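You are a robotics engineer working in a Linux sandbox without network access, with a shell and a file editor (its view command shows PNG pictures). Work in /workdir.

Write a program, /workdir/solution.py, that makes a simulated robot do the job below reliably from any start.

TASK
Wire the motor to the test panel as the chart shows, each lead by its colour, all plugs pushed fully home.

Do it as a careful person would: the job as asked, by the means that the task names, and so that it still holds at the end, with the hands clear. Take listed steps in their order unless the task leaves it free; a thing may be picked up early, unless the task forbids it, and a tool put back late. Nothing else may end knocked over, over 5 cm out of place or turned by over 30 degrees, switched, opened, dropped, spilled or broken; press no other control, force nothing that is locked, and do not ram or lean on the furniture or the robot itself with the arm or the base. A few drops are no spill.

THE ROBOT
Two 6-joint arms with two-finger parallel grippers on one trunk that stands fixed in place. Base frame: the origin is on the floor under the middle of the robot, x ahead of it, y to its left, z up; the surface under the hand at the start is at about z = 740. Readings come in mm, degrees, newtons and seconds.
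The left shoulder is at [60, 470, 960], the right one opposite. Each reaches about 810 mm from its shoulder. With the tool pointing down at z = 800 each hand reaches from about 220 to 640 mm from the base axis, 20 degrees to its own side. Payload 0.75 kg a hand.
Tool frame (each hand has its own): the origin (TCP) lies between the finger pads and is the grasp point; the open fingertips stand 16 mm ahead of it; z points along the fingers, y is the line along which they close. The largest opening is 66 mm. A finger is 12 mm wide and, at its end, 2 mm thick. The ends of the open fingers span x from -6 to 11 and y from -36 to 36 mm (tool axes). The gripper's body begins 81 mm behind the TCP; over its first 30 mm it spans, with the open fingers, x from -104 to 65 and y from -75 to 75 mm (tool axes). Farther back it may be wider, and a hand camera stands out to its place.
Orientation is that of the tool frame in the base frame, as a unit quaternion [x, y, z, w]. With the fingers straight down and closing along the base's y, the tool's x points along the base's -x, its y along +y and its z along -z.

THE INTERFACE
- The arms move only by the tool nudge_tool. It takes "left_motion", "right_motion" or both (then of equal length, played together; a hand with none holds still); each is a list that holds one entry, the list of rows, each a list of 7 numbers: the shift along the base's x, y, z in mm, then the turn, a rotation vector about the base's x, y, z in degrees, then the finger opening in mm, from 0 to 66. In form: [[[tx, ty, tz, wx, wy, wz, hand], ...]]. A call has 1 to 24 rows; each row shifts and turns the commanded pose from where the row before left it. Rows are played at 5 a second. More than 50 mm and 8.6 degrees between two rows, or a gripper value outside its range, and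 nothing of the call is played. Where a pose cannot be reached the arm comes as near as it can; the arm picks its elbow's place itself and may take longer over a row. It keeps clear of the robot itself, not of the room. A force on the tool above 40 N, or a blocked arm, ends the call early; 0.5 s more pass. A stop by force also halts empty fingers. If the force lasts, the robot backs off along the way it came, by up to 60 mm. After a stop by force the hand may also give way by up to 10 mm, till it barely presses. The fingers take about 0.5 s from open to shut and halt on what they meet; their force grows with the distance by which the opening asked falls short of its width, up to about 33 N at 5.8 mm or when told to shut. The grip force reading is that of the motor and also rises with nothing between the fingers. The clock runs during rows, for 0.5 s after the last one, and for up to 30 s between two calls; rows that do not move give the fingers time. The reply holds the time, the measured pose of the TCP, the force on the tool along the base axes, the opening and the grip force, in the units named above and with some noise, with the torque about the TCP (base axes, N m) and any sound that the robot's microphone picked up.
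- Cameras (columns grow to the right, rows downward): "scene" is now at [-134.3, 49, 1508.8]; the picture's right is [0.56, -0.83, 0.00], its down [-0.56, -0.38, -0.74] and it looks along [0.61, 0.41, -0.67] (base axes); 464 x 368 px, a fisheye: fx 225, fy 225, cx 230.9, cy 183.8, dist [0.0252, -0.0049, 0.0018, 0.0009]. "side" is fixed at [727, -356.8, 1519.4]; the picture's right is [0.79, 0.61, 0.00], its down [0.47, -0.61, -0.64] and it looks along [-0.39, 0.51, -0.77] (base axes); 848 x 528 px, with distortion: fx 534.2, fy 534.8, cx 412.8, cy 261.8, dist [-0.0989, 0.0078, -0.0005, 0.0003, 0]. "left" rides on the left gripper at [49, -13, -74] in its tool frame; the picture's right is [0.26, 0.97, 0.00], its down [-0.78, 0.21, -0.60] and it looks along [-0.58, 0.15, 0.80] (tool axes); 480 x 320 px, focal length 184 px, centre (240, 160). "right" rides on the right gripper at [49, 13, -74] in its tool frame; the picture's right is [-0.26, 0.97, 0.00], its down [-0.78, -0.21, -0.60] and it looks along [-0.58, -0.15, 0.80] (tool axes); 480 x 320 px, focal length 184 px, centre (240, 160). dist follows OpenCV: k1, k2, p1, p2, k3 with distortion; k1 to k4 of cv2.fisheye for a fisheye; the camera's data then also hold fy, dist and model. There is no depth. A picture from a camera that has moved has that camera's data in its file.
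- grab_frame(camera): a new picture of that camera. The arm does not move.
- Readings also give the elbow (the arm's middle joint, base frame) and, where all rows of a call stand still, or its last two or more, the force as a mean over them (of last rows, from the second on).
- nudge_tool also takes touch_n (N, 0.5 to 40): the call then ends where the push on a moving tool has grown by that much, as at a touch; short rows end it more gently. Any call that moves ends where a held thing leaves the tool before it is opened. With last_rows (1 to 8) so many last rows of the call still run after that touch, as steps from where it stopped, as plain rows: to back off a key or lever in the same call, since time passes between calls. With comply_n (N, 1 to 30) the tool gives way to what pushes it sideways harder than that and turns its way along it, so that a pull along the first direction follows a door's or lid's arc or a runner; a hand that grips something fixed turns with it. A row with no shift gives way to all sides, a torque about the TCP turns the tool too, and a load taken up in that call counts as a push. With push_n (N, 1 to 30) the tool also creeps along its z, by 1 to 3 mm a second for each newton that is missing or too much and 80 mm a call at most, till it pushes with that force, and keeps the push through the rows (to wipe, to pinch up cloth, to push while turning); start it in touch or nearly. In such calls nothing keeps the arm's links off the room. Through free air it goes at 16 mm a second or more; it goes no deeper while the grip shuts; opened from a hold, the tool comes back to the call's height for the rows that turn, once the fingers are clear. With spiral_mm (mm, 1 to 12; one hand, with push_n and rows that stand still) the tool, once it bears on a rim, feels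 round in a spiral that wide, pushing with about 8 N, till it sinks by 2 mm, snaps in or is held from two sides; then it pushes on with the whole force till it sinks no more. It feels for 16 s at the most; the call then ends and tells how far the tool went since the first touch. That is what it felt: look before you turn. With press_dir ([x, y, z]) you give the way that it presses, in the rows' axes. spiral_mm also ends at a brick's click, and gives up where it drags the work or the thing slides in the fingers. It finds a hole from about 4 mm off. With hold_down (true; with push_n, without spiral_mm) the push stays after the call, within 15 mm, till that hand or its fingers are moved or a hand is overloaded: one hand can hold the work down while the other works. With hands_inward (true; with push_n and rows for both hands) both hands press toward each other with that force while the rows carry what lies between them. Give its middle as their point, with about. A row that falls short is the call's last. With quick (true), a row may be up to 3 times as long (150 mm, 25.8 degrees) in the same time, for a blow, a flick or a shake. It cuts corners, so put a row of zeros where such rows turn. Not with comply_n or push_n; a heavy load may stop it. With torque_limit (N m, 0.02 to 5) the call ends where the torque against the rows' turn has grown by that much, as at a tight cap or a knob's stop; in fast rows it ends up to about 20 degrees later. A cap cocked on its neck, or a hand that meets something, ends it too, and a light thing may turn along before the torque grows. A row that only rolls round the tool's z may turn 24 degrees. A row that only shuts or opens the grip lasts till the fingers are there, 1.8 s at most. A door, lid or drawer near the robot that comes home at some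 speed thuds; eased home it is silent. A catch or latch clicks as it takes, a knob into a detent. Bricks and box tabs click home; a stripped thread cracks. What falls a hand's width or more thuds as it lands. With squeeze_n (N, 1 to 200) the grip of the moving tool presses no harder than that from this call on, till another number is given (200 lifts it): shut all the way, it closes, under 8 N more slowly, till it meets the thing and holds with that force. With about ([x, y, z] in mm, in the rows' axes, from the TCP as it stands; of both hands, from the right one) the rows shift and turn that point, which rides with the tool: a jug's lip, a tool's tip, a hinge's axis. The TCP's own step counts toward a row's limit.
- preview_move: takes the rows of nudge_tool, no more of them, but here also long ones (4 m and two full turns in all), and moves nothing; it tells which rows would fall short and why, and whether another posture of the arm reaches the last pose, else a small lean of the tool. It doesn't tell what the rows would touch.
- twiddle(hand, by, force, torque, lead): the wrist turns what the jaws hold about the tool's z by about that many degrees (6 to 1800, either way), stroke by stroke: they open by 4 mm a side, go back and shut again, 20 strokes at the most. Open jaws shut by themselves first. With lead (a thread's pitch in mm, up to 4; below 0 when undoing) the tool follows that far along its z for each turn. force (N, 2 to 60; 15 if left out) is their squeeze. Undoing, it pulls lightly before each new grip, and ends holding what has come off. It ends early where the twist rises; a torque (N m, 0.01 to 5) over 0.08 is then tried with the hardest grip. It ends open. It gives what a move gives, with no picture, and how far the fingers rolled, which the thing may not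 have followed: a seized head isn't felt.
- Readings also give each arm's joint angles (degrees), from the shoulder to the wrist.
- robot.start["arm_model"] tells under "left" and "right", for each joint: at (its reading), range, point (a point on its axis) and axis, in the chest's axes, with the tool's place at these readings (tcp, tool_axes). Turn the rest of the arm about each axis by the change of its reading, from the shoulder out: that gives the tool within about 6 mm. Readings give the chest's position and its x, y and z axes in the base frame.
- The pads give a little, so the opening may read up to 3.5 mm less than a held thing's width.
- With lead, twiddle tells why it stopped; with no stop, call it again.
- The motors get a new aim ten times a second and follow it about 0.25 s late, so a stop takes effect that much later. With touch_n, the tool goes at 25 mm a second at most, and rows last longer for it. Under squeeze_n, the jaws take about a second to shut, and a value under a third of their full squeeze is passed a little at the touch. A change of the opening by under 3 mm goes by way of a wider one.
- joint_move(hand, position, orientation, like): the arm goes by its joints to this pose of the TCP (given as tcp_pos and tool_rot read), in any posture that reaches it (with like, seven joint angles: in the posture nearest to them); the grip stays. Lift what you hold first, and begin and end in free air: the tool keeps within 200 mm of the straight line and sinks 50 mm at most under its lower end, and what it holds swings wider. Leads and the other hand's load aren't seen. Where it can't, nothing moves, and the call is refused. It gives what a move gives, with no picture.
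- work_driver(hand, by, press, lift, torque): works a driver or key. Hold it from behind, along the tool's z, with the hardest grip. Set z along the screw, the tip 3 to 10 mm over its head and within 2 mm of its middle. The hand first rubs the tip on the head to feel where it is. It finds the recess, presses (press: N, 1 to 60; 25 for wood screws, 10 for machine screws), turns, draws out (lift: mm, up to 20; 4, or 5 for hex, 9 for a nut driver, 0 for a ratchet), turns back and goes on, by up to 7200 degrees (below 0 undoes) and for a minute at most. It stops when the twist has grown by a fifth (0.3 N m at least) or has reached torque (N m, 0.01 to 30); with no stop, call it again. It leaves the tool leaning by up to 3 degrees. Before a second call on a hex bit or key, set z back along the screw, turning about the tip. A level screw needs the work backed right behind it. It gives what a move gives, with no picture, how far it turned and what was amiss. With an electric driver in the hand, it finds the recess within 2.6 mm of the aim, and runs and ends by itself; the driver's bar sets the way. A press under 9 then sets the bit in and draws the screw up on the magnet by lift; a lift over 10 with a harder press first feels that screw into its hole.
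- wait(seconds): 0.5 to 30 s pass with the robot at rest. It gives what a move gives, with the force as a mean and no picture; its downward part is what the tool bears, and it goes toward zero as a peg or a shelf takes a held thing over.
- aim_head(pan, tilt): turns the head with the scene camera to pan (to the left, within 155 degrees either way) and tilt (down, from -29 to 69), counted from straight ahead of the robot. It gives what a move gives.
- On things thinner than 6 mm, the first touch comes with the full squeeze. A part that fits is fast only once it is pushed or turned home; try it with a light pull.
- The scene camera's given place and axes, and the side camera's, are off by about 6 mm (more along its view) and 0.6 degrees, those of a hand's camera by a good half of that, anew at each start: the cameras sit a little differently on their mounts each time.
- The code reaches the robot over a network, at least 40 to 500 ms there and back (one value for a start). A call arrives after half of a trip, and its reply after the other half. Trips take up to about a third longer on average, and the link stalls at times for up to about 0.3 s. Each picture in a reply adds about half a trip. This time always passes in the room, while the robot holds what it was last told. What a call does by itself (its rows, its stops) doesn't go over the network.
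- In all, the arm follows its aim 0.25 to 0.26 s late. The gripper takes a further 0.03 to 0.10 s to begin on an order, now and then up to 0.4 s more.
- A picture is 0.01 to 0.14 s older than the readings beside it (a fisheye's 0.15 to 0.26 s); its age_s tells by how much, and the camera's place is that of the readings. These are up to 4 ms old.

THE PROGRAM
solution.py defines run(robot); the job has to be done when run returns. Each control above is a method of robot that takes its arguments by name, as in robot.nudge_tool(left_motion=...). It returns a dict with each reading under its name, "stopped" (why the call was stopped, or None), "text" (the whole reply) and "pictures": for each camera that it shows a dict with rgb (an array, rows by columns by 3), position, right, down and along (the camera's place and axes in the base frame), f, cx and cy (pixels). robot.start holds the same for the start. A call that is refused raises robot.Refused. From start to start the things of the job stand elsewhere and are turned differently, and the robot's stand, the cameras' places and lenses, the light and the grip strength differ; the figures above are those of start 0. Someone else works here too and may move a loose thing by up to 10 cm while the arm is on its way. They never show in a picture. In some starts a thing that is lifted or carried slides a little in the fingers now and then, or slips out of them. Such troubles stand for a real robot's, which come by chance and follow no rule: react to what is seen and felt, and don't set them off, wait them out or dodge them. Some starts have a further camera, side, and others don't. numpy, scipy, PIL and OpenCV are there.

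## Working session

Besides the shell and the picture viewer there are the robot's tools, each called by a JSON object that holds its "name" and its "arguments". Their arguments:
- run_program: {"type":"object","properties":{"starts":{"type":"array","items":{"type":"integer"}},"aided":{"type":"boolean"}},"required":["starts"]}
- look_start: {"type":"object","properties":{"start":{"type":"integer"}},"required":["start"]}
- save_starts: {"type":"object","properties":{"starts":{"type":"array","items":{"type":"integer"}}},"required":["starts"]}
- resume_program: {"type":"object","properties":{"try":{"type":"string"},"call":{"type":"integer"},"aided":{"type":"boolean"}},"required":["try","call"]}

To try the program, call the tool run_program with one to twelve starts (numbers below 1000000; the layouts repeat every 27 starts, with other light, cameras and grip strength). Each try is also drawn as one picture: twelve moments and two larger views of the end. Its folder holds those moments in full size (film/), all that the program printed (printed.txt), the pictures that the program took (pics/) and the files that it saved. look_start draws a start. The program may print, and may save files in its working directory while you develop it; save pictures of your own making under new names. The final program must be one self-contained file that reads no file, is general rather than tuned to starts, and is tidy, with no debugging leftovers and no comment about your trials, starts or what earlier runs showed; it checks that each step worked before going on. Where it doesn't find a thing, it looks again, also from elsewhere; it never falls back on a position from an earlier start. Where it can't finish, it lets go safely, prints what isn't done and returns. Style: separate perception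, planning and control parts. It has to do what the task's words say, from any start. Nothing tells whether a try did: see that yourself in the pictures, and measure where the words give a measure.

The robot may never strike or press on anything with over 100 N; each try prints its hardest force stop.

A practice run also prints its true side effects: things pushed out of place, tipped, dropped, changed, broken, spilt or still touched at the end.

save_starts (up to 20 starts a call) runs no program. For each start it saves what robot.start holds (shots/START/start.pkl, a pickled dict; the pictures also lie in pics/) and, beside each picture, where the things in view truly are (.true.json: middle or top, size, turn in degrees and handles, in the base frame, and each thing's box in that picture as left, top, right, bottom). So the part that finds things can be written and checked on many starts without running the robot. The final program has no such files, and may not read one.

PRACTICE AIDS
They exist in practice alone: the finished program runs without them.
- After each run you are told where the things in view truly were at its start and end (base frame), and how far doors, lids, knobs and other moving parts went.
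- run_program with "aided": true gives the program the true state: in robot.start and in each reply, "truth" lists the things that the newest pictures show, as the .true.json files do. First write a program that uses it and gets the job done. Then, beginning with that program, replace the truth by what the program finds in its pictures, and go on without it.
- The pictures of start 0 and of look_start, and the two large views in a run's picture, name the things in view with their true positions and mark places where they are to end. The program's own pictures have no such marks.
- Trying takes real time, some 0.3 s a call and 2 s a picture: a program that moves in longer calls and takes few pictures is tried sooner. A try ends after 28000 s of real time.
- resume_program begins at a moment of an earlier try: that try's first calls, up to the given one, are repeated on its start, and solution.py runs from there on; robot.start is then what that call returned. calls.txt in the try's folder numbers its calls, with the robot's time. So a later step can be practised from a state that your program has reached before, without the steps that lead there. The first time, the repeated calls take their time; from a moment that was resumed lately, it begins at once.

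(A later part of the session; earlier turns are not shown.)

```bash
cd /workdir && cat src/50_task.py
```

```text
# ======================================================================================
# Control: the job
# ======================================================================================

CLEARLY_SEEN, DIMLY_SEEN = 0.42, 0.25        # scores of a plug in a close view
PROUD, UNLATCHED = 1.5, 5.0                  # a plug that stands so much too high is not home, or not even latched
# Where a pin tries for its hole, one place after the other.
SEARCH = np.array([(0, 0), (0, 0), (2, 0), (-2, 0), (0, 2), (0, -2), (4, 0), (-4, 0)], float)


class Wiring:
    """Looks, picks, plugs in and checks, with one hand over the bench at a time."""

    def __init__(self, robot):
        self.robot, self.bench, self.calibration = robot, Bench(), Calibration()
        self.arms = {hand: Arm(robot, hand, self.calibration.errors[hand]) for hand in SIDE}
        self.mats = {}
        self.doubtful = set()     # the sockets whose plugs may not be fully home
        self.motor_lost = False   # it was not where it was thought to be
        self.arm = None           # the one that is over the bench
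        self.last_view = None

    # ---- moving and looking

    def use(self, hand):
        if self.arm is not self.arms[hand]:
            self.park()
            self.arm = self.arms[hand]

    def park(self):
        if self.arm:
            self.go(PARKED[self.arm.hand])
            self.arm = None

    def go(self, goal, opening=None, lowest=CRUISE_Z, step=45.0):
        arm = self.arm
        route = plan_route(self.bench, arm.hand, arm.command, goal, max(opening or 0, arm.width), lowest)
        return arm.travel(route, step, opening=opening)

    def view(self, thing=None):
        """A picture of the working hand, placed by a unit in it if one is named."""
        view = self.last_view = self.arm.picture()
        view.place(self.arm.errors)
        fit = thing and self.calibration.observe(view, thing, self.bench.free_sockets)
        if fit and thing is self.bench.motor:
            self.motor_lost = fit.absent
        self.bench.read_colours(view, self.mats[view.hand])
        if fit: note('   fit', thing.name, fit.good, '%.0f/%d' % (fit.support, fit.in_view), self.arm.pose.step_to(view.tool), np.array(list(fit.rings.values())))  # dev
        return view

    def reckoned(self, point):
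        """Where the arm reckons a point to be that its last view showed."""
        return self.arm.pose.to_world(self.last_view.tool.to_local(point))

    def look_at(self, target, eye, hand=None):
        """A view of a place from about target + eye, by the given hand if that can get there."""
        plans = {name: plan_look(self.bench, name, arm.command, target, np.array(eye, float)) for name, arm in self.arms.items()}
        hand = min(plans, key=lambda name: plans[name][0] - 3 * (name == hand))
        if plans[hand][1] is None:
            return None
        self.use(hand)
        self.go(plans[hand][1], opening=WIDE, lowest=890)
        view = self.view(self.bench.nearest_unit(target))
        self.bench.note_leads(view)
        return view

    # ---- the panel and the motor

    def find_units(self, things):
        """Finds units with the head's camera, the hands out of its way."""
        self.park()
        for pan, tilt in ((3, 52), (-18, 46), (22, 46)):
            self.robot.aim_head(pan=pan, tilt=tilt)
            view = View(self.robot.grab_frame(camera="scene")["pictures"]["scene"])
            for thing in list(things):
                score, pose = search_unit(view, thing)
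                note('scene', thing.name, score, pose and pose.at)  # dev
                if score > 0.58:
                    if not thing.pose or np.abs(thing.pose.step_to(pose) / [22, 22, 1, 1, 1, 6]).max() > 1:
                        thing.pose = pose
                        self.calibration.doubt(thing, 10, 2)
                    things = [other for other in things if other is not thing]
            if not things:
                return True
        return False

    def find_motor_again(self):
        """If the motor was missed, it may have been moved."""
        motor = self.bench.motor
        if self.motor_lost:
            note('REFIND', 'motor')  # dev
            self.find_units([motor])
            self.look_at(motor.pose.at, (-120, 0, 220))

    def calibrate(self, hand):
        """Shows a hand's camera the units from several sides, to learn its mount and the arm's errors."""
        bench, arm, side, views = self.bench, self.arms[hand], SIDE[hand], []
        self.use(hand)
        outer, inner = map(bench.socket, ("AMMETER IN", "SUPPLY NEUTRAL") if side > 0 else ("FIELD OUT", "LAMP OUT"))
        for target, eye, heading in ((outer - [90, 0, 0], (-30, 0, 270), 190), (outer + [10, 0, 0], (-150, 0, 170), 150),
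                                     (outer + [30, -30 * side, 0], (-190, 0, 140), 185), (inner - [60, 0, 0], (-50, 0, 250), 240),
                                     (inner - [90, -40 * side, 0], (-30, -50 * side, 270), 100)):
            headings = [side * (heading + aside) for aside in (0, 25, -25, 50)]
            tool = plan_look(bench, hand, PARKED[hand].turned(about_z(side * (heading - 180)), PARKED[hand].at),
                             target, np.array(eye, float), headings)[1]
            if tool and self.go(tool, opening=WIDE, lowest=890):
                views.append(arm.picture())
        if not views:
            return []
        arm.errors.fitted_mount = fit_mount(views)
        note('mount', nominal_mount(hand).step_to(arm.errors.fitted_mount))  # dev
        for view, thing in itertools.product(views, bench.units[::int(side)]):
            self.calibration.observe(view, thing, bench.free_sockets)
        self.mats[hand] = mat_colour(views, bench.panel)
        return views

    def survey(self):
        """Finds the units, calibrates both hands and notes roughly where the plugs lie; true if that worked."""
        for hand, arm in self.arms.items():
            arm.travel([arm.command.shifted(UP * max(0, 980 - arm.command.at[2])), PARKED[hand]], opening=WIDE)
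        if not self.find_units(self.bench.units):
            return False
        views = self.calibrate("right") + self.calibrate("left")
        if {view.hand for view in views} != set(SIDE):
            return False
        for view in views:
            view.place(self.calibration.errors[view.hand])
            self.bench.read_colours(view, self.mats[view.hand])
            self.bench.note_leads(view)
        for colour in CHART:
            plugs = [plug for view in views for plug in rough_plugs([view], colour, self.bench, lying=True)]
            self.bench.loose[colour] = distinct(plugs, 28)[:2]
            tell(colour, self.bench.loose[colour])  # dev
        for view in views: show(view, sum(self.bench.loose.values(), []), 'survey')  # dev
        return True

    # ---- finding a plug

    def places_to_look(self, colour, sockets):
        """Where a loose plug of a colour should be, then all along the bench."""
        bench = self.bench
        anchors = [bench.socket(name) - [60, 0, DECK_HEIGHT] for name in CHART[colour] if name in bench.seated]
        if bench.loose[colour]:
            last = np.mean([plug.middle for plug in bench.loose[colour]], axis=0)
            for anchor in anchors:
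                span = 60 + 0.55 * np.linalg.norm(np.subtract(*map(bench.socket, CHART[colour])))
                last = anchor + unit(last - anchor) * min(np.linalg.norm(last - anchor), span)
            yield last
        yield from anchors
        rows = bench.panel.pose.to_world(grid([-170, -30], np.arange(-480, 330, 160), [-DECK_HEIGHT]))
        yield from sorted(rows, key=lambda place: abs(place[1] - bench.socket(sockets[0])[1]))

    def locate(self, colour, sockets):
        """The loose plugs of a colour as they lie now, and the views that show them."""
        bench = self.bench
        wanted = sum(name not in bench.seated for name in CHART[colour])
        expected = choose_plug(bench, bench.loose[colour], sockets)[1]
        hand = expected and expected.style.hand
        for place in self.places_to_look(colour, sockets):
            view = self.look_at(place, (-70, 0, 270), hand)
            plugs = find_plugs([view], colour, bench)[:wanted] if view else []
            if view: tell(colour, plugs); show(view, plugs, 'look')  # dev
            if plugs:
                views, hand = [view], view.hand
                if len(plugs) < wanted or any(plug.score < 0.52 or abs(plug.axis[2]) > 0.01 for plug in plugs):
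                    views += filter(None, [self.look_at(plugs[0].middle, (-40, 110 * SIDE[hand], 220), hand)])
                    plugs = find_plugs(views, colour, bench)[:wanted]
                    tell(colour, plugs); show(views[-1], plugs, 'look2')  # dev
                if plugs:
                    bench.loose[colour] = plugs
                    return plugs, views
            hand = self.arm and self.arm.hand
        return [], []

    # ---- picking up and putting down

    def see_again(self, colour, plug, views):
        """Adds a view to those of a plug and finds it anew; where they disagree, the new view counts alone."""
        views[:] = views[-2:] + [self.view(self.bench.nearest_unit(plug.middle))]
        plugs = [refine_plug(views, colour, plug, self.bench)]
        if plugs[0].score < 0.48:
            del views[:-1]
            plugs = find_plugs(views, colour, self.bench) or [dim for dim in plugs if dim.score > 0.38]
        plug = min(plugs, key=lambda other: np.linalg.norm(other.middle - plug.middle), default=None)
        tell(colour, [plug] if plug else []); show(views[-1], plugs, 'again%d' % len(views))  # dev
        return plug

    def reach_for(self, grasp, socket, views, failed):
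        """Brings the open fingers close to a plug, which is found anew on the way.

        Gives the grasp as the arm reckons it, or None.
        """
        self.use(grasp.style.hand)
        arm, standoff = self.arm, 70
        if not self.go(grasp.tool.shifted(-grasp.onward * standoff + UP * 20), opening=44, lowest=880):
            return None
        for _ in range(5):
            aim = grasp.tool.shifted(-grasp.onward * standoff)
            arm.arrive(aim, grasp.onward, opening=44 if standoff > 30 else 28)
            plug = self.see_again(COLOUR_OF[socket], grasp.plug, views)
            renewed = plug and plan_grasp(self.bench, plug, socket, [arm.hand], failed, grasp)[1]
            if not renewed:
                return None
            grasp, change = renewed, grasp.tool.step_to(renewed.tool)
            moved, twist = np.linalg.norm(change[:3]), np.linalg.norm(change[3:])
            note('   pick', tuple(grasp.style[1:]), grasp.depth, 'moved %.1f twist %.1f' % (moved, twist))  # dev
            if standoff < 30 and moved < 7 and twist < 9:
                grasp.plug = Plug(self.reckoned(plug.middle) + plug.axis * BODY_MIDDLE, plug.axis)
                return grasp
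            standoff = 24
            if moved > 25 or twist > 30:
                standoff = 70
                arm.shift(UP * 30)
                self.go(grasp.tool.shifted(-grasp.onward * standoff + UP * 20), lowest=830)
        return None

    def shut_on(self, grasp):
        """Shuts the fingers on the plug that they have reached for; gives how it should then sit in them."""
        arm, plug = self.arm, grasp.plug

        def ahead():
            return (plug.middle - arm.pose.to_world(grasp.hold.middle)) @ grasp.onward
        arm.opening = grasp.style.opening
        arm.trim(grasp.hold.middle, plug.middle - grasp.onward * 20, grasp.onward, 1.5)
        touched = arm.feel_along(grasp.onward, ahead(), 7 if grasp.grounded else 1)
        if touched and grasp.grounded and grasp.style.roll:        # the lower finger lets the hand sink as it closes in
            arm.shift(grasp.onward, opening=2 * grasp.style.radius + 2.5)
        short = ahead() if touched and grasp.grounded and abs(ahead()) < 5 else 0
        note('   down', plug.middle - arm.pose.to_world(grasp.hold.middle), 'F', arm.force)  # dev
        if touched:
            arm.relax()
        if not arm.grip(0):
            arm.grip(0)
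        held = plug.placed(arm.pose.shifted(grasp.onward * short).inverse())
        axis = unit(held.axis * [1, 0, 1])
        note('   shut', arm.width, 'F', arm.force, 'middle', held.middle)  # dev
        return Plug(held.middle * [1, 0, 1] + axis * BODY_MIDDLE, axis)

    def pick(self, grasp):
        """Takes and lifts the plug that the fingers have reached for; gives how it should sit in them, or None."""
        arm, hold = self.arm, self.shut_on(grasp)
        if not arm.holds(grasp.style.part):
            arm.grip(grasp.style.opening)
        arm.shift(-grasp.onward * 38, step=10)
        if arm.holds(grasp.style.part):
            return hold
        arm.shift(UP * 30, opening=30)
        return None

    def see_hold(self, colour, hold, thing=None):
        """How a held plug sits now, from a view that may also be placed by a unit."""
        view = self.view(thing)
        seen = max((fit_hold(view, colour, hold, doubt) for doubt in (0.7, 3.0)),
                   key=lambda found: found.score - 0.005 * np.linalg.norm(found.tip - hold.tip))
        tell_hold(self, view, colour, hold, seen, thing)  # dev
        return seen

    def put_down(self, hold, socket):
        """Lays the held plug on the table, where it can be taken for its socket."""
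        arm = self.arm
        tool = arm.width > 1 and plan_put_down(self.bench, arm.hand, arm.pose, hold, socket)
        note('put down', tool and (hold.placed(tool).middle, heading_of(hold.placed(tool).axis)))  # dev
        if tool and self.go(tool.shifted(UP * 40), lowest=790, step=30):
            arm.arrive(tool.shifted(UP * 16), -UP)
        if arm.width > 1:
            held = hold.placed(arm.pose)
            lowest = np.vstack([held.tip, held.middle - UP * BODY_RADIUS, hand_points(arm.pose, 12)[0]])
            arm.feel_along(-UP, (lowest[:, 2] - self.bench.ground(lowest)).min(), 1)
        self.bench.loose[COLOUR_OF[socket]] = [hold.placed(arm.pose)]
        arm.grip(26)
        arm.shift(UP * 50)

    # ---- plugging in

    def carry(self, hold, socket, by=(0, 0, 0)):
        """Brings a held plug upright well over its socket, or to a place off it; true if it got there."""
        arm, bench = self.arm, self.bench
        heading = plan_insertion(bench, arm.hand, hold, socket, arm.pose)[1]
        note('insert', socket, heading)  # dev
        if heading is None:
            return False
        tool = upright_pose(hold, bench.socket(socket) + UP * 30 + by, heading)
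        return (strain(bench, arm.hand, tool, 12) < np.inf and self.go(tool.shifted(UP * 15), lowest=tool.at[2] + 15, step=30)
                and arm.arrive(tool, -UP))

    def line_up(self, hold, socket):
        """Brings a held plug by sight close over its socket: (how it sits now, the insertion or None)."""
        arm, bench, thing = self.arm, self.bench, self.bench.unit_of(socket)
        mouth = bench.socket(socket)
        for tilt in (4, 7, 7, 9):
            heading = plan_insertion(bench, arm.hand, hold, socket, arm.pose)[1]
            if heading is None or not arm.holds():
                break
            arm.arrive(upright_pose(hold, mouth + UP * HOVER, heading), -UP)
            hold = self.see_hold(COLOUR_OF[socket], hold, thing)
            if hold.score < DIMLY_SEEN or not arm.holds() or thing is bench.motor and self.motor_lost:
                break
            mouth = self.reckoned(bench.socket(socket))
            insertion = Insertion(arm, hold, mouth, heading)
            note('   miss', insertion.offset, 'tilt %.1f' % angle_between(hold.placed(arm.pose).axis, -UP))  # dev
            if np.linalg.norm(insertion.offset - UP * HOVER) < 6 and angle_between(hold.placed(arm.pose).axis, -UP) < tilt:
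                return hold, insertion
        return hold, None

    def let_go(self):
        self.arm.grip(22)
        self.arm.shift(-self.arm.command.axes[:, 2] * 55, step=14)

    def see_standing(self, socket, view=None):
        """The plug that should stand in a socket, as a view shows it."""
        view = view or self.view(self.bench.unit_of(socket))
        plug = fit_standing(view, COLOUR_OF[socket], self.bench.socket(socket))
        note('   standing', socket, 'rise %.1f' % (plug.tip - self.bench.home(socket).tip)[2], 'tilt %.0f sc %.2f' % (angle_between(plug.axis, -UP), plug.score), true_near(self.bench.socket(socket))); show(view, [plug], 'stand ' + socket)  # dev
        return plug

    def leave_in(self, socket, snapped):
        """Lets go of a plug in its socket, and notes whether it is surely home."""
        self.let_go()
        note('PUSHED', self.arm.hand, COLOUR_OF[socket], socket, snapped)  # dev
        self.bench.seated.add(socket)
        plug = self.see_standing(socket)
        if not snapped and plug.score < DIMLY_SEEN:
            self.bench.seated.remove(socket)
        elif not snapped or self.bench.rise(plug, socket) > PROUD:
            self.doubtful.add(socket)

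    def insert(self, hold, socket):
        """Carries a held plug to its socket and pushes it home, or else lays it down again."""
        arm, colour = self.arm, COLOUR_OF[socket]
        tries, sidesteps = list(SEARCH), plan_sidesteps(self.bench, socket)
        hold = self.see_hold(colour, hold) if arm.holds() else hold
        ready = hold.score > CLEARLY_SEEN and self.carry(hold, socket)
        while ready and tries:
            hold, insertion = self.line_up(hold, socket)
            if not insertion:
                break
            for crossing in leads_across(self.last_view, self.bench.socket(socket)): note('CROSS', crossing, socket)  # dev
            if not sidesteps or colour not in leads_across(self.last_view, self.bench.socket(socket)):
                if not insertion.enter(tries.pop(0)):
                    note('RIM', socket)  # dev
                    insertion.withdraw()
                    continue
                if insertion.drive_home(SEATING_FORCE + 6 * (not sidesteps)) or not (arm.holds() and insertion.withdraw()):
                    self.leave_in(socket, insertion.snapped)
                    return
                note('JAM', socket)  # dev
                hold = insertion.hold
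            if not sidesteps:
                break
            self.carry(hold, socket, sidesteps.pop(0))        # a swing to one side draws its own lead from under it
            ready = self.carry(hold, socket)
        self.put_down(hold, socket)

    def connect(self, sockets):
        """Gets a loose plug of their colour into one of the sockets."""
        colour, failed = COLOUR_OF[sockets[0]], []
        for _ in range(7):
            self.find_motor_again()
            plugs, views = self.locate(colour, sockets)
            socket, planned = choose_plug(self.bench, plugs, sockets, failed)
            if not planned:
                note('NO GRASP' if plugs else 'NOT FOUND', colour)  # dev
                return
            note('PICK', colour, socket, tuple(planned.style), planned.depth, planned.plug.middle)  # dev
            grasp = self.reach_for(planned, socket, views, failed)
            hold = grasp and self.pick(grasp)
            if not hold:
                failed.append((grasp or planned).style)
                note('MISSED', colour)  # dev
                continue
            self.bench.loose[colour], failed = [plug for plug in plugs if plug is not planned.plug], []
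            self.insert(hold, socket)
            if socket in self.bench.seated:
                note('HOME', colour, socket)  # dev
                return
            note('FAILED', colour, socket)  # dev
            if _L.clock > LIMIT: break  # dev

    # ---- checking

    def unlatched(self):
        """How many plugs in the sockets were not heard to snap home, or were heard to pop out again."""
        sounds = [sound for arm in self.arms.values() for sound in arm.sounds]
        return len(self.bench.seated) - sounds.count("snap") + sounds.count("pop")

    def take_standing(self, socket):
        """Takes hold of the plug in a socket, from another side if a lead is in the way; gives its insertion, or None.

        If no plug is felt there, the socket is free again.
        """
        bench, hold, tried = self.bench, make_hold(50), []
        while len(tried) < 3 and socket in bench.seated:
            hand, heading = plan_press(bench, hold, socket, tried)
            if heading is None:
                break
            tried.append(heading)
            tool = upright_pose(hold, bench.home(socket).tip, heading)
            tool = tool.shifted(-50 * tool.axes[:, 2])
            self.use(hand)
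            if self.go(tool, opening=26) and self.arm.arrive(tool, -UP):
                depth = PIN_LENGTH - bench.rise(self.see_standing(socket), socket)
                insertion = Insertion(self.arm, hold, self.reckoned(bench.socket(socket)), heading)
                if insertion.regrip(np.clip(depth, 11, PIN_LENGTH - 2)):
                    return insertion
                if self.arm.width < 7:
                    bench.seated.remove(socket)
                self.let_go()
        return None

    def replug(self, socket):
        """Draws a plug out and puts it in anew; if the lead's other plug is loose, it is lifted onto the open table."""
        note('FISH', socket)  # dev
        bench, colour, insertion = self.bench, COLOUR_OF[socket], self.take_standing(socket)
        if insertion and insertion.withdraw() and self.arm.holds():
            bench.seated.remove(socket)
            if bench.seated.isdisjoint(CHART[colour]):
                self.arm.travel(plan_hoist(bench, self.arm.hand, self.arm.command), step=20)
                bench.loose[colour] = [Plug(self.arm.pose.at * [1, 1, 0] + UP * TABLE_Z, -UP)]
            self.insert(insertion.hold, socket)
        elif insertion:
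            self.doubtful.add(socket)
            self.let_go()

    def press_home(self, socket):
        """Pushes the plug in a socket on; one that springs back from a lead that is caught under it is put in anew."""
        note('PRESS', socket)  # dev
        bench, insertion = self.bench, self.take_standing(socket)
        self.doubtful.discard(socket)
        if insertion:
            insertion.seat(SEATING_FORCE + 2)
            self.let_go()
            rise = bench.rise(self.see_standing(socket), socket)
            credible = rise < UNLATCHED or self.unlatched() > 0
            if rise > PROUD and credible and leads_across(self.last_view, bench.socket(socket)):
                self.replug(socket)
        elif socket in bench.seated:
            self.doubtful.add(socket)

    def inspect(self):
        """Looks at every socket, and presses on the plugs that seem proud or missing, the most doubtful first."""
        bench = self.bench
        doubts = {name: (UNLATCHED - PROUD) * (name in self.doubtful) for name in bench.seated}
        for thing in bench.units:
            names = list(thing.sockets)
            for pair in zip(names[::2], names[1::2]):
                middle = np.mean([bench.socket(name) for name in pair], axis=0)
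                view = self.look_at(middle + UP * 5, thing.pose.axes @ [-125, 0, 115], self.arm and self.arm.hand)
                for name in bench.seated.intersection(pair if view else ()):
                    plug = self.see_standing(name, view)
                    doubts[name] += bench.rise(plug, name) + 60 * max(0, CLEARLY_SEEN - plug.score)
        self.doubtful.clear()
        for rank, name in enumerate(sorted(doubts, key=doubts.get, reverse=True)):
            if doubts[name] > UNLATCHED - 0.5 or rank < 3 * self.unlatched():
                self.press_home(name)

    def wire(self):
        """Does the job, and goes over it again while anything is amiss; a plug that can't be got at is drawn out by its lead."""
        bench = self.bench
        if not self.survey():
            print("The panel and the motor could not be found and measured.")
            return
        for attempt in range(4):
            for sockets in CHART.values() if attempt > 1 else ():
                if len(bench.seated.intersection(sockets)) == 1:
                    self.replug(*bench.seated.intersection(sockets))
            for sockets in WIRING_ORDER:
                free = [name for name in sockets if name not in bench.seated]
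                if _L.clock > LIMIT: break  # dev
                if free:
                    self.connect(free)
                for name in self.doubtful.intersection(free):
                    self.press_home(name)
            self.inspect()
            if _L.clock > LIMIT: break  # dev
            if not (bench.free_sockets or self.doubtful):
                break
        self.park()

    def undone(self):
        return ([f"no {COLOUR_OF[name]} plug is in {name}" for name in self.bench.free_sockets]
                + ["a plug may not be fully home"] * (self.unlatched() > 0 or bool(self.doubtful)))


def run(robot):
    wiring = Wiring(robot)
    wiring.wire()
    print("Not done: " + "; ".join(wiring.undone()) + "." if wiring.undone() else "All ten plugs are home.")
```

```bash
cd /workdir && cat src/28_bench.py src/42_insertion.py dev/load.py; cat src/21_edges.py
```

```text
# ======================================================================================
# Perception: what is known of the bench
# ======================================================================================

class Bench:
    """The two units, the plugs that sit in them, and where the loose plugs were last seen."""

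    def __init__(self):
        self.panel, self.motor = make_panel(), make_motor()
        self.units = [self.panel, self.motor]
        self.seated = set()                               # the sockets that have their plugs
        self.loose = {colour: [] for colour in CHART}
        self.cells = grid(np.arange(190, 700, 4), np.arange(-560, 620, 4), [TABLE_Z + 3])
        self.covered = np.zeros(len(self.cells))          # how much of a lead each cell of the table last showed

    def unit_of(self, name):
        return self.panel if name in self.panel.sockets else self.motor

    def nearest_unit(self, point):
        return min(self.units, key=lambda thing: box_distance(thing.pose.to_local(point), thing.deck))

    def socket(self, name):
        return self.unit_of(name).socket(name)

    def home(self, name):
        """A plug pushed fully into a socket."""
        return Plug(self.socket(name) - UP * PIN_LENGTH, -UP)

    def rise(self, plug, name):
        """How far a plug stands proud of its home in a socket."""
        return (plug.tip - self.home(name).tip)[2]

    @property
    def free_sockets(self):
        return [name for thing in self.units for name in thing.sockets if name not in self.seated]

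    def within(self, points):
        """Whether points are over the part of the bench where a lead can be."""
        local = self.panel.pose.to_local(points)
        return (points[..., 0] > 150) & (local[..., 0] < 135) & (np.abs(local[..., 1] + 110) < 520)

    def ground(self, points):
        """The height of the table or deck under points."""
        height = np.full(points.shape[:-1], TABLE_Z)
        for thing in self.units:
            height[box_distance(thing.pose.to_local(points) * [1, 1, 0], thing.deck) <= 0] = DECK_Z
        return height

    def implausibility(self, tips, axes):
        """A cost for plugs that sink into the bench, and a small one for those that touch nothing."""
        backs, radii = np.array([0, PIN_LENGTH, BODY_END]), np.array([PIN_RADIUS, BODY_RADIUS, BODY_RADIUS])
        points = tips[:, None] - axes[:, None] * backs[:, None]
        gap = (points[..., 2] - self.ground(points) - radii * np.sqrt(1.001 - axes[:, 2:] ** 2)).min(axis=1)
        return 0.03 * np.maximum(-gap - 2, 0) + 0.004 * np.clip(gap - 3, 0, 10)

    def read_colours(self, view, mat):
        """Gives a view its colours, and as its maps the same with blanks where a known thing has a lead's colour."""
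        view.colours = colour_maps(view, mat)
        view.maps = {name: image.copy() for name, image in view.colours.items()} | {"edges": edge_map(view)}
        known = [(self.panel.pose.to_world(corners(PANEL_LABEL)), ("yellow", "brass")),
                 (self.motor.pose.to_world(corners(self.motor.parts[1])), ("red", "brass", "black")),
                 (self.panel.pose.to_world(corners(self.panel.parts[0])), ("black",))]
        known += [(round_edge(self.socket(name), 7.5, 8).points, ("black",)) for name in self.free_sockets]
        known += [(self.socket(name) + corners(((-6, -6, 0), (6, 6, 36))), (COLOUR_OF[name],)) for name in self.seated]
        for thing in self.units:
            box, eye = corners(thing.deck), thing.pose.to_local(view.camera.at)
            for axis, end in itertools.product((0, 1), (0, 1)):
                if (eye[axis] > thing.deck[end][axis]) == end:
                    known.append((thing.pose.to_world(box[box[:, axis] == thing.deck[end][axis]]), ("black",)))
        for points, names in known:
            covered = view.cover(points)
            for name in names:
                view.maps[name][covered] = np.nan

    def note_leads(self, view):
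        leads = np.fmax.reduce([view.maps[colour] for colour in CHART])
        seen = sample(leads, view.project(self.cells))
        steep = unit(self.cells - view.camera.at)[:, 2] < -0.7
        self.covered = np.where(np.isfinite(seen) & steep, seen, self.covered)

    def clutter(self, point, radius):
        """The share of the table round a point that leads were last seen to cover."""
        near = np.abs(self.cells[:, :2] - point[:2]).max(axis=1) < radius
        return self.covered[near].mean() if near.any() else 1.0


SEATING_FORCE = 16.0                    # more than a plug needs, less than squeezes a lead that is caught under it
NEAR_SIDE = np.array([0.8, 0.0])        # the slanted hand urges a pin ahead as it presses, so it aims a little short


@dataclass
class Insertion:
    """A plug in the hand and in line with a socket, whose mouth is given as the arm reckons it."""
    arm: Arm
    hold: Plug
    mouth: np.ndarray
    heading: float

    def __post_init__(self):
        self.idle, self.heard = self.arm.force[2], len(self.arm.sounds)

    @property
    def offset(self):
        """Of the pin's tip from the mouth: towards the heading, across it, and up."""
        return (self.arm.pose.to_world(self.hold.tip) - self.mouth) @ about_z(self.heading)

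    @property
    def depth(self):
        return -self.offset[2]

    @property
    def sunk(self):
        """Whether the hand has gone farther than the plug can have."""
        return self.depth > min(PIN_LENGTH + 7, self.hold.tip @ self.hold.axis - (FINGER_TIP @ self.hold.axis).max() - 1)

    @property
    def snapped(self):
        return self.arm.sounds[self.heard:][-1:] == ["snap"]

    def move(self, aside, depth, force=0.0, stir=0.0):
        tip = self.mouth + about_z(self.heading) @ [*aside, -depth]
        free = self.arm.ease(upright_pose(self.hold, tip, self.heading), self.hold.tip, force, stir)
        note('   move', np.array([*aside, depth, force]), 'at', self.offset, 'F', self.arm.force @ about_z(self.heading), true_near(self.mouth), 'stir' * bool(stir))  # dev
        return free

    def enter(self, aside):
        """Lowers the pin lightly onto the socket, and stirs it if it stands on the rim; true if it slides in."""
        aside = aside + NEAR_SIDE
        if not self.move(aside, -4):
            return False
        self.idle = max(self.idle, self.arm.force[2])
        aim = aside - 0.4 * (self.offset[:2] - aside)
        for depth, force, stir in ((3, 0, 0), (7, 1, 0), (7, 2, 0.75), (7, 4, 1.1)):
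            if not self.move(aim, depth, force, stir) or self.depth < -3:
                return False
            if self.depth > 4.2:
                return True
            aim = aim - 0.4 * np.clip(self.offset[:2] - aside, -1.5, 1.5)
        return False

    def seat(self, limit):
        """Pushes the plug on in line, harder step by step up to a limit, and rocks it if it binds; true once it snaps."""
        rocking, bias, force = [(0, 1.5), (0, -1.5), (1.5, 0), (-1.5, 0), (0, 0)], np.zeros(2), 0.0
        for _ in range(16):
            if self.snapped or self.sunk or not rocking:
                break
            force = np.clip(self.arm.force[2] - self.idle + 3, 3, min(force + 5, limit))
            bias = np.clip(bias - 0.4 * self.offset[:2], -3, 3)
            depth = self.depth + (4 if self.depth < 8 else 2.5)
            if not self.move(bias + (rocking.pop() if force > limit - 2 else 0), depth, force):
                break
        for more, rock in ((1, 0), (3, 1), (4, -1)) if self.snapped else ():       # it snaps a little short of home
            if self.sunk or not self.move(bias + [rock, 0], self.depth + 2, min(max(force, 10) + more, 18)) or self.depth > PIN_LENGTH:
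                break
        self.arm.relax()
        return self.snapped

    def regrip(self, depth):
        """Takes the plug anew, free of strain, as it stands by itself at a depth; true if it alone is between the fingers."""
        arm = self.arm
        arm.grip(21)
        self.hold = make_hold(slant_of(self.hold))
        self.move((0, 0), depth)
        self.move(-0.5 * self.offset[:2], depth)
        arm.grip(0, LIGHT_SQUEEZE)
        note('REGRIP', '', arm.width, self.offset, true_near(self.mouth))  # dev
        if arm.holds():
            arm.relax()
            arm.grip(0)
        self.hold = Plug(self.mouth - UP * depth, -UP).placed(arm.pose.inverse())
        note('   regripped', arm.width, self.hold.tip, true_near(self.mouth))  # dev
        return arm.holds()

    def drive_home(self, limit):
        """Seats a plug that has entered, in a new grip if it binds or the fingers slide; true once it snaps."""
        if not self.seat(SEATING_FORCE) and self.depth > 10 and self.regrip(min(self.depth, PIN_LENGTH - 3)):
            self.seat(limit)
        return self.snapped

    def withdraw(self):
        """Draws the pin back in line, harder step by step, and stirs it if it binds; true once it is clear of the socket."""
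        for force in (2, 3, 4, 6, 8, 10, 12, 14, 16, 16):
            self.move((0, 0), min(self.depth, PIN_LENGTH) - 8, -force, 1.1 * (force > 3))
            if self.depth < -4:
                return True
        return False
import glob,pickle,sys,time,json
sys.path.insert(0,'/workdir')
from mont import mont
for f in sorted(glob.glob('/workdir/src/*.py')): exec(compile(open(f).read(),f,'exec'))
np.set_printoptions(precision=2,suppress=True,linewidth=200)
def truth_of(s):
    T={}
    for f in glob.glob(f'/workdir/shots/{s}/pics/*.true.json'):
        for t in json.load(open(f))['things']: T[(t['name'],tuple(t['centre']))]=t
    return list(T.values())
def load(run):
    f=open(f'/workdir/runs/{run}/log.pkl','rb'); L=[]
    while True:
        try: e=pickle.load(f)
        except Exception: return L
        if isinstance(e,list): return e
        L.append(e)
def hand_pics(run):
    last={}; out=[]
    for i,(n,k,r) in enumerate(load(run)):
        last.update({a:b for a,b in r.items() if a!='pictures'})
        if n=='grab_frame' and k['camera'] in SIDE:
            h=k['camera']
            out.append(dict(run=run,i=i,h=h,pic=r['pictures'][h],pose=Pose(np.array(last[h+'_tcp_pos']),Rotation.from_quat(last[h+'_tool_rot']).as_matrix()),w=last[h+'_width'],q=np.delete(np.array(last[h+'_joint angles']),2),truth=r.get('truth'),F=np.array(last[h+'_force'])))
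    return out
def bgr(p): return np.ascontiguousarray(np.asarray(p['rgb'] if isinstance(p,dict) else p)[...,::-1]).astype('u1')
COL=dict(red=(0,0,255),yellow=(0,255,255),blue=(255,100,0),green=(0,255,0),black=(255,255,255))
def draw(im,v,pl,c=(255,0,255),k=1,txt=True):
    sd=unit(np.cross(pl.axis,pl.middle-v.camera.at))
    o=[(0,2),(18,2),(18,6),(46,6),(56,2.5)]; pts=np.array([pl.at(s)+sd*t for s,t in o]+[pl.at(s)-sd*t for s,t in o[::-1]])
    u=(v.project(pts)+.5)*k-.5
    if np.abs(u).max()<5000:
        cv2.polylines(im,[np.round(u*8).astype('i4')],True,c,1,cv2.LINE_AA,3)
        if txt: cv2.putText(im,'%.2f z%.0f'%(pl.score,pl.middle[2]),tuple(u[0].astype(int)),0,.4,c)
def moves(run):
    L=load(run); rd=lambda r,h: Pose(np.array(r[h+'_tcp_pos'],float),Rotation.from_quat(r[h+'_tool_rot']).as_matrix())
    sent={h:rd(L[0][2],h) for h in SIDE}; out=[]
    for i,(n,k,r) in enumerate(L):
        if n!='nudge_tool': continue
        for h in SIDE:
            if h+'_motion' in k:
                Q=[KINEMATICS[h].joints(sent[h])]
                for row in k[h+'_motion'][0]:
                    sent[h]=Pose(sent[h].at+row[:3],turn(row[3:6])@sent[h].axes); Q.append(KINEMATICS[h].joints(sent[h]))
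                if r['stopped']: sent[h]=rd(r,h)
                out.append(dict(i=i,h=h,Q=np.array(Q),sent=sent[h],pose=rd(r,h),q=np.delete(np.array(r[h+'_joint angles']),2),qi=KINEMATICS[h].joints(rd(r,h)),r=r,k=k))
    return out

class Replay:
    """stands in for the robot: serves the logged replies in order"""
    class Refused(Exception): pass
    def __init__(s,run,stop=1e9): s.L=load(run); s.start=s.L[0][2]; s.n=0; s.stop=stop
    def __getattr__(s,name):
        def g(**k):
            s.n+=1
            if s.n>s.stop or s.n>=len(s.L): raise StopIteration
            assert s.L[s.n][0]==name,(s.n,name,s.L[s.n][0]); return s.L[s.n][2]
        return g

def states(run,labels=None,L=None):
    """shown views, placed as the program had them"""
    L=L or load(run); f=open(f'/workdir/runs/{run}/state.pkl','rb')
    while True:
        try: s=pickle.load(f)
        except Exception: return
        if labels and not s['label'].startswith(tuple(labels)): continue
        r=L[s['n']][2]; v=HandView(r['pictures'][s['hand']],s['hand'],s['width'])
        class E:
            centre=np.zeros(3); true_pose=staticmethod(lambda r:Pose(*s['tool'])); mount=staticmethod(lambda:Pose(*s['mount']))
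        v.place(E); v.n=s['n']; v.truth=r.get('truth'); v.label=s['label']; v.run=run; v.mat=s['mat']
        b=Bench()
        for u,p in zip(b.units,s['units']): u.pose=Pose(*p)
        b.seated=set(s['seated']); v.bench=b; v.plugs=[Plug(*p) for p in s['plugs']]; v.extra=s
        yield v
def cached(name,keep=lambda s:True):
    f=open(f'/workdir/tmp/{name}.pkl','rb')
    while True:
        try: s=pickle.load(f)
        except Exception: return
        if not keep(s): continue
        v=HandView(s['pic'],s['hand'],s['width'])
        class E:
            centre=np.zeros(3); true_pose=staticmethod(lambda r:Pose(*s['tool'])); mount=staticmethod(lambda:Pose(*s['mount']))
        v.place(E); b=Bench()
        for k in ('n','truth','label','run','mat','colour'): setattr(v,k,s[k])
        for u,p in zip(b.units,s['units']): u.pose=Pose(*p)
        b.seated=set(s['seated']); v.bench=b; v.plugs=[Plug(*p) for p in s['plugs']]; b.read_colours(v,v.mat)
        yield v
def true_of(v,p,colour=None):
    T=[t for t in v.truth if t['name']==(colour or v.colour)+' plug']
    return min(T,key=lambda t:np.linalg.norm(t['centre']-p.at(28.))) if T else None


@dataclass
class Edges:
    """Points on the outlines of a model, with the way each outline runs and the side that is the brighter."""
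    points: np.ndarray
    along: np.ndarray
    bright: np.ndarray

    def __add__(self, other):
        return Edges(*(np.concatenate(pair) for pair in zip(vars(self).values(), vars(other).values())))

    def __getitem__(self, chosen):
        return Edges(self.points[chosen], self.along[chosen], self.bright[chosen])

    def placed(self, pose):
        return Edges(pose.to_world(self.points), self.along @ pose.axes.T, self.bright @ pose.axes.T)


def straight_edge(start, end, bright, spacing):
    start, end = np.array(start, float), np.array(end, float)
    count = max(2, round(np.linalg.norm(end - start) / spacing))
    points = start + (end - start) * ((np.arange(count) + 0.5) / count)[:, None]
    return Edges(points, np.tile(unit(end - start), (count, 1)), np.tile(np.array(bright, float), (count, 1)))


def round_edge(centre, radius, count):
    out = np.array([about_z(angle)[:, 0] for angle in np.arange(count) * 360 / count])
    return Edges(centre + out * radius, np.cross(UP, out), out)


def find_edges(image, pixels, normals, reach):
    """Where along each normal, within reach, the image brightens most steeply: (offset, steepness)."""
    steps = np.arange(-reach - 1.5, reach + 1.51, 0.5)
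    profile = sample(image, pixels[:, None] + normals[:, None] * steps[:, None])
    rise = np.nan_to_num(profile[:, 4:] - profile[:, :-4])
    peaks = (rise[:, 1:-1] >= rise[:, :-2]) & (rise[:, 1:-1] > rise[:, 2:])
    best = (peaks * rise[:, 1:-1] * (1 - 0.4 * (steps[3:-3] / reach) ** 2)).argmax(axis=1)
    rows = np.arange(len(best))
    before, top, after = (rise[rows, best + k] for k in range(3))
    offsets = steps[3:-3][best] + np.clip(0.25 * (after - before) / (2 * top - before - after + 1e-6), -0.25, 0.25)
    return offsets, top * peaks[rows, best] / (np.nan_to_num(profile[rows, best + 5]) + 20)


def align_camera(view, image, edges, prior, spread, reaches, start=None):
    """Moves a camera until the model's edges fall on those of the image.

    spread is the covariance of the prior's shift and turn.  Gives the camera, how well each edge point
    agrees, from 0 to 1, and the covariance that is left.
    """
    camera, stiffness = start or prior, np.linalg.inv(spread)
    for reach in reaches:
        pixels = view.project(edges.points, camera)
        normals = unit(view.project(edges.points + 0.1 * edges.along, camera) - pixels)[:, ::-1] * [1, -1]
        towards = view.project(edges.points + 0.1 * edges.bright, camera) - pixels
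        normals *= np.sign(np.sum(normals * towards, axis=1, keepdims=True))
        offsets, steepness = find_edges(image, pixels, normals, reach)
        local = camera.to_local(edges.points)
        depth = np.maximum(local[:, 2:], 1.0)
        slope = np.hstack([normals, -np.sum(normals * local[:, :2], axis=1, keepdims=True) / depth])
        slope = slope * view.focal / depth @ camera.axes.T
        jacobian = np.hstack([-slope, np.radians(np.cross(slope, edges.points - camera.at))])
        strayed = prior.step_to(camera)
        change, clear = np.zeros(6), soft_step(steepness, 0.08, 0.08)
        for tolerance in (reach, reach / 2, reach / 3):
            agreement = clear / (1 + ((offsets - jacobian @ change) / tolerance) ** 2) ** 2
            weighted = jacobian.T * agreement / (0.4 * reach) ** 2
            change = np.linalg.solve(weighted @ jacobian + stiffness, weighted @ offsets - stiffness @ strayed)
        camera = Pose(camera.at + change[:3], turn(change[3:]) @ camera.axes)
    return camera, agreement, np.linalg.inv(weighted @ jacobian + stiffness)
```

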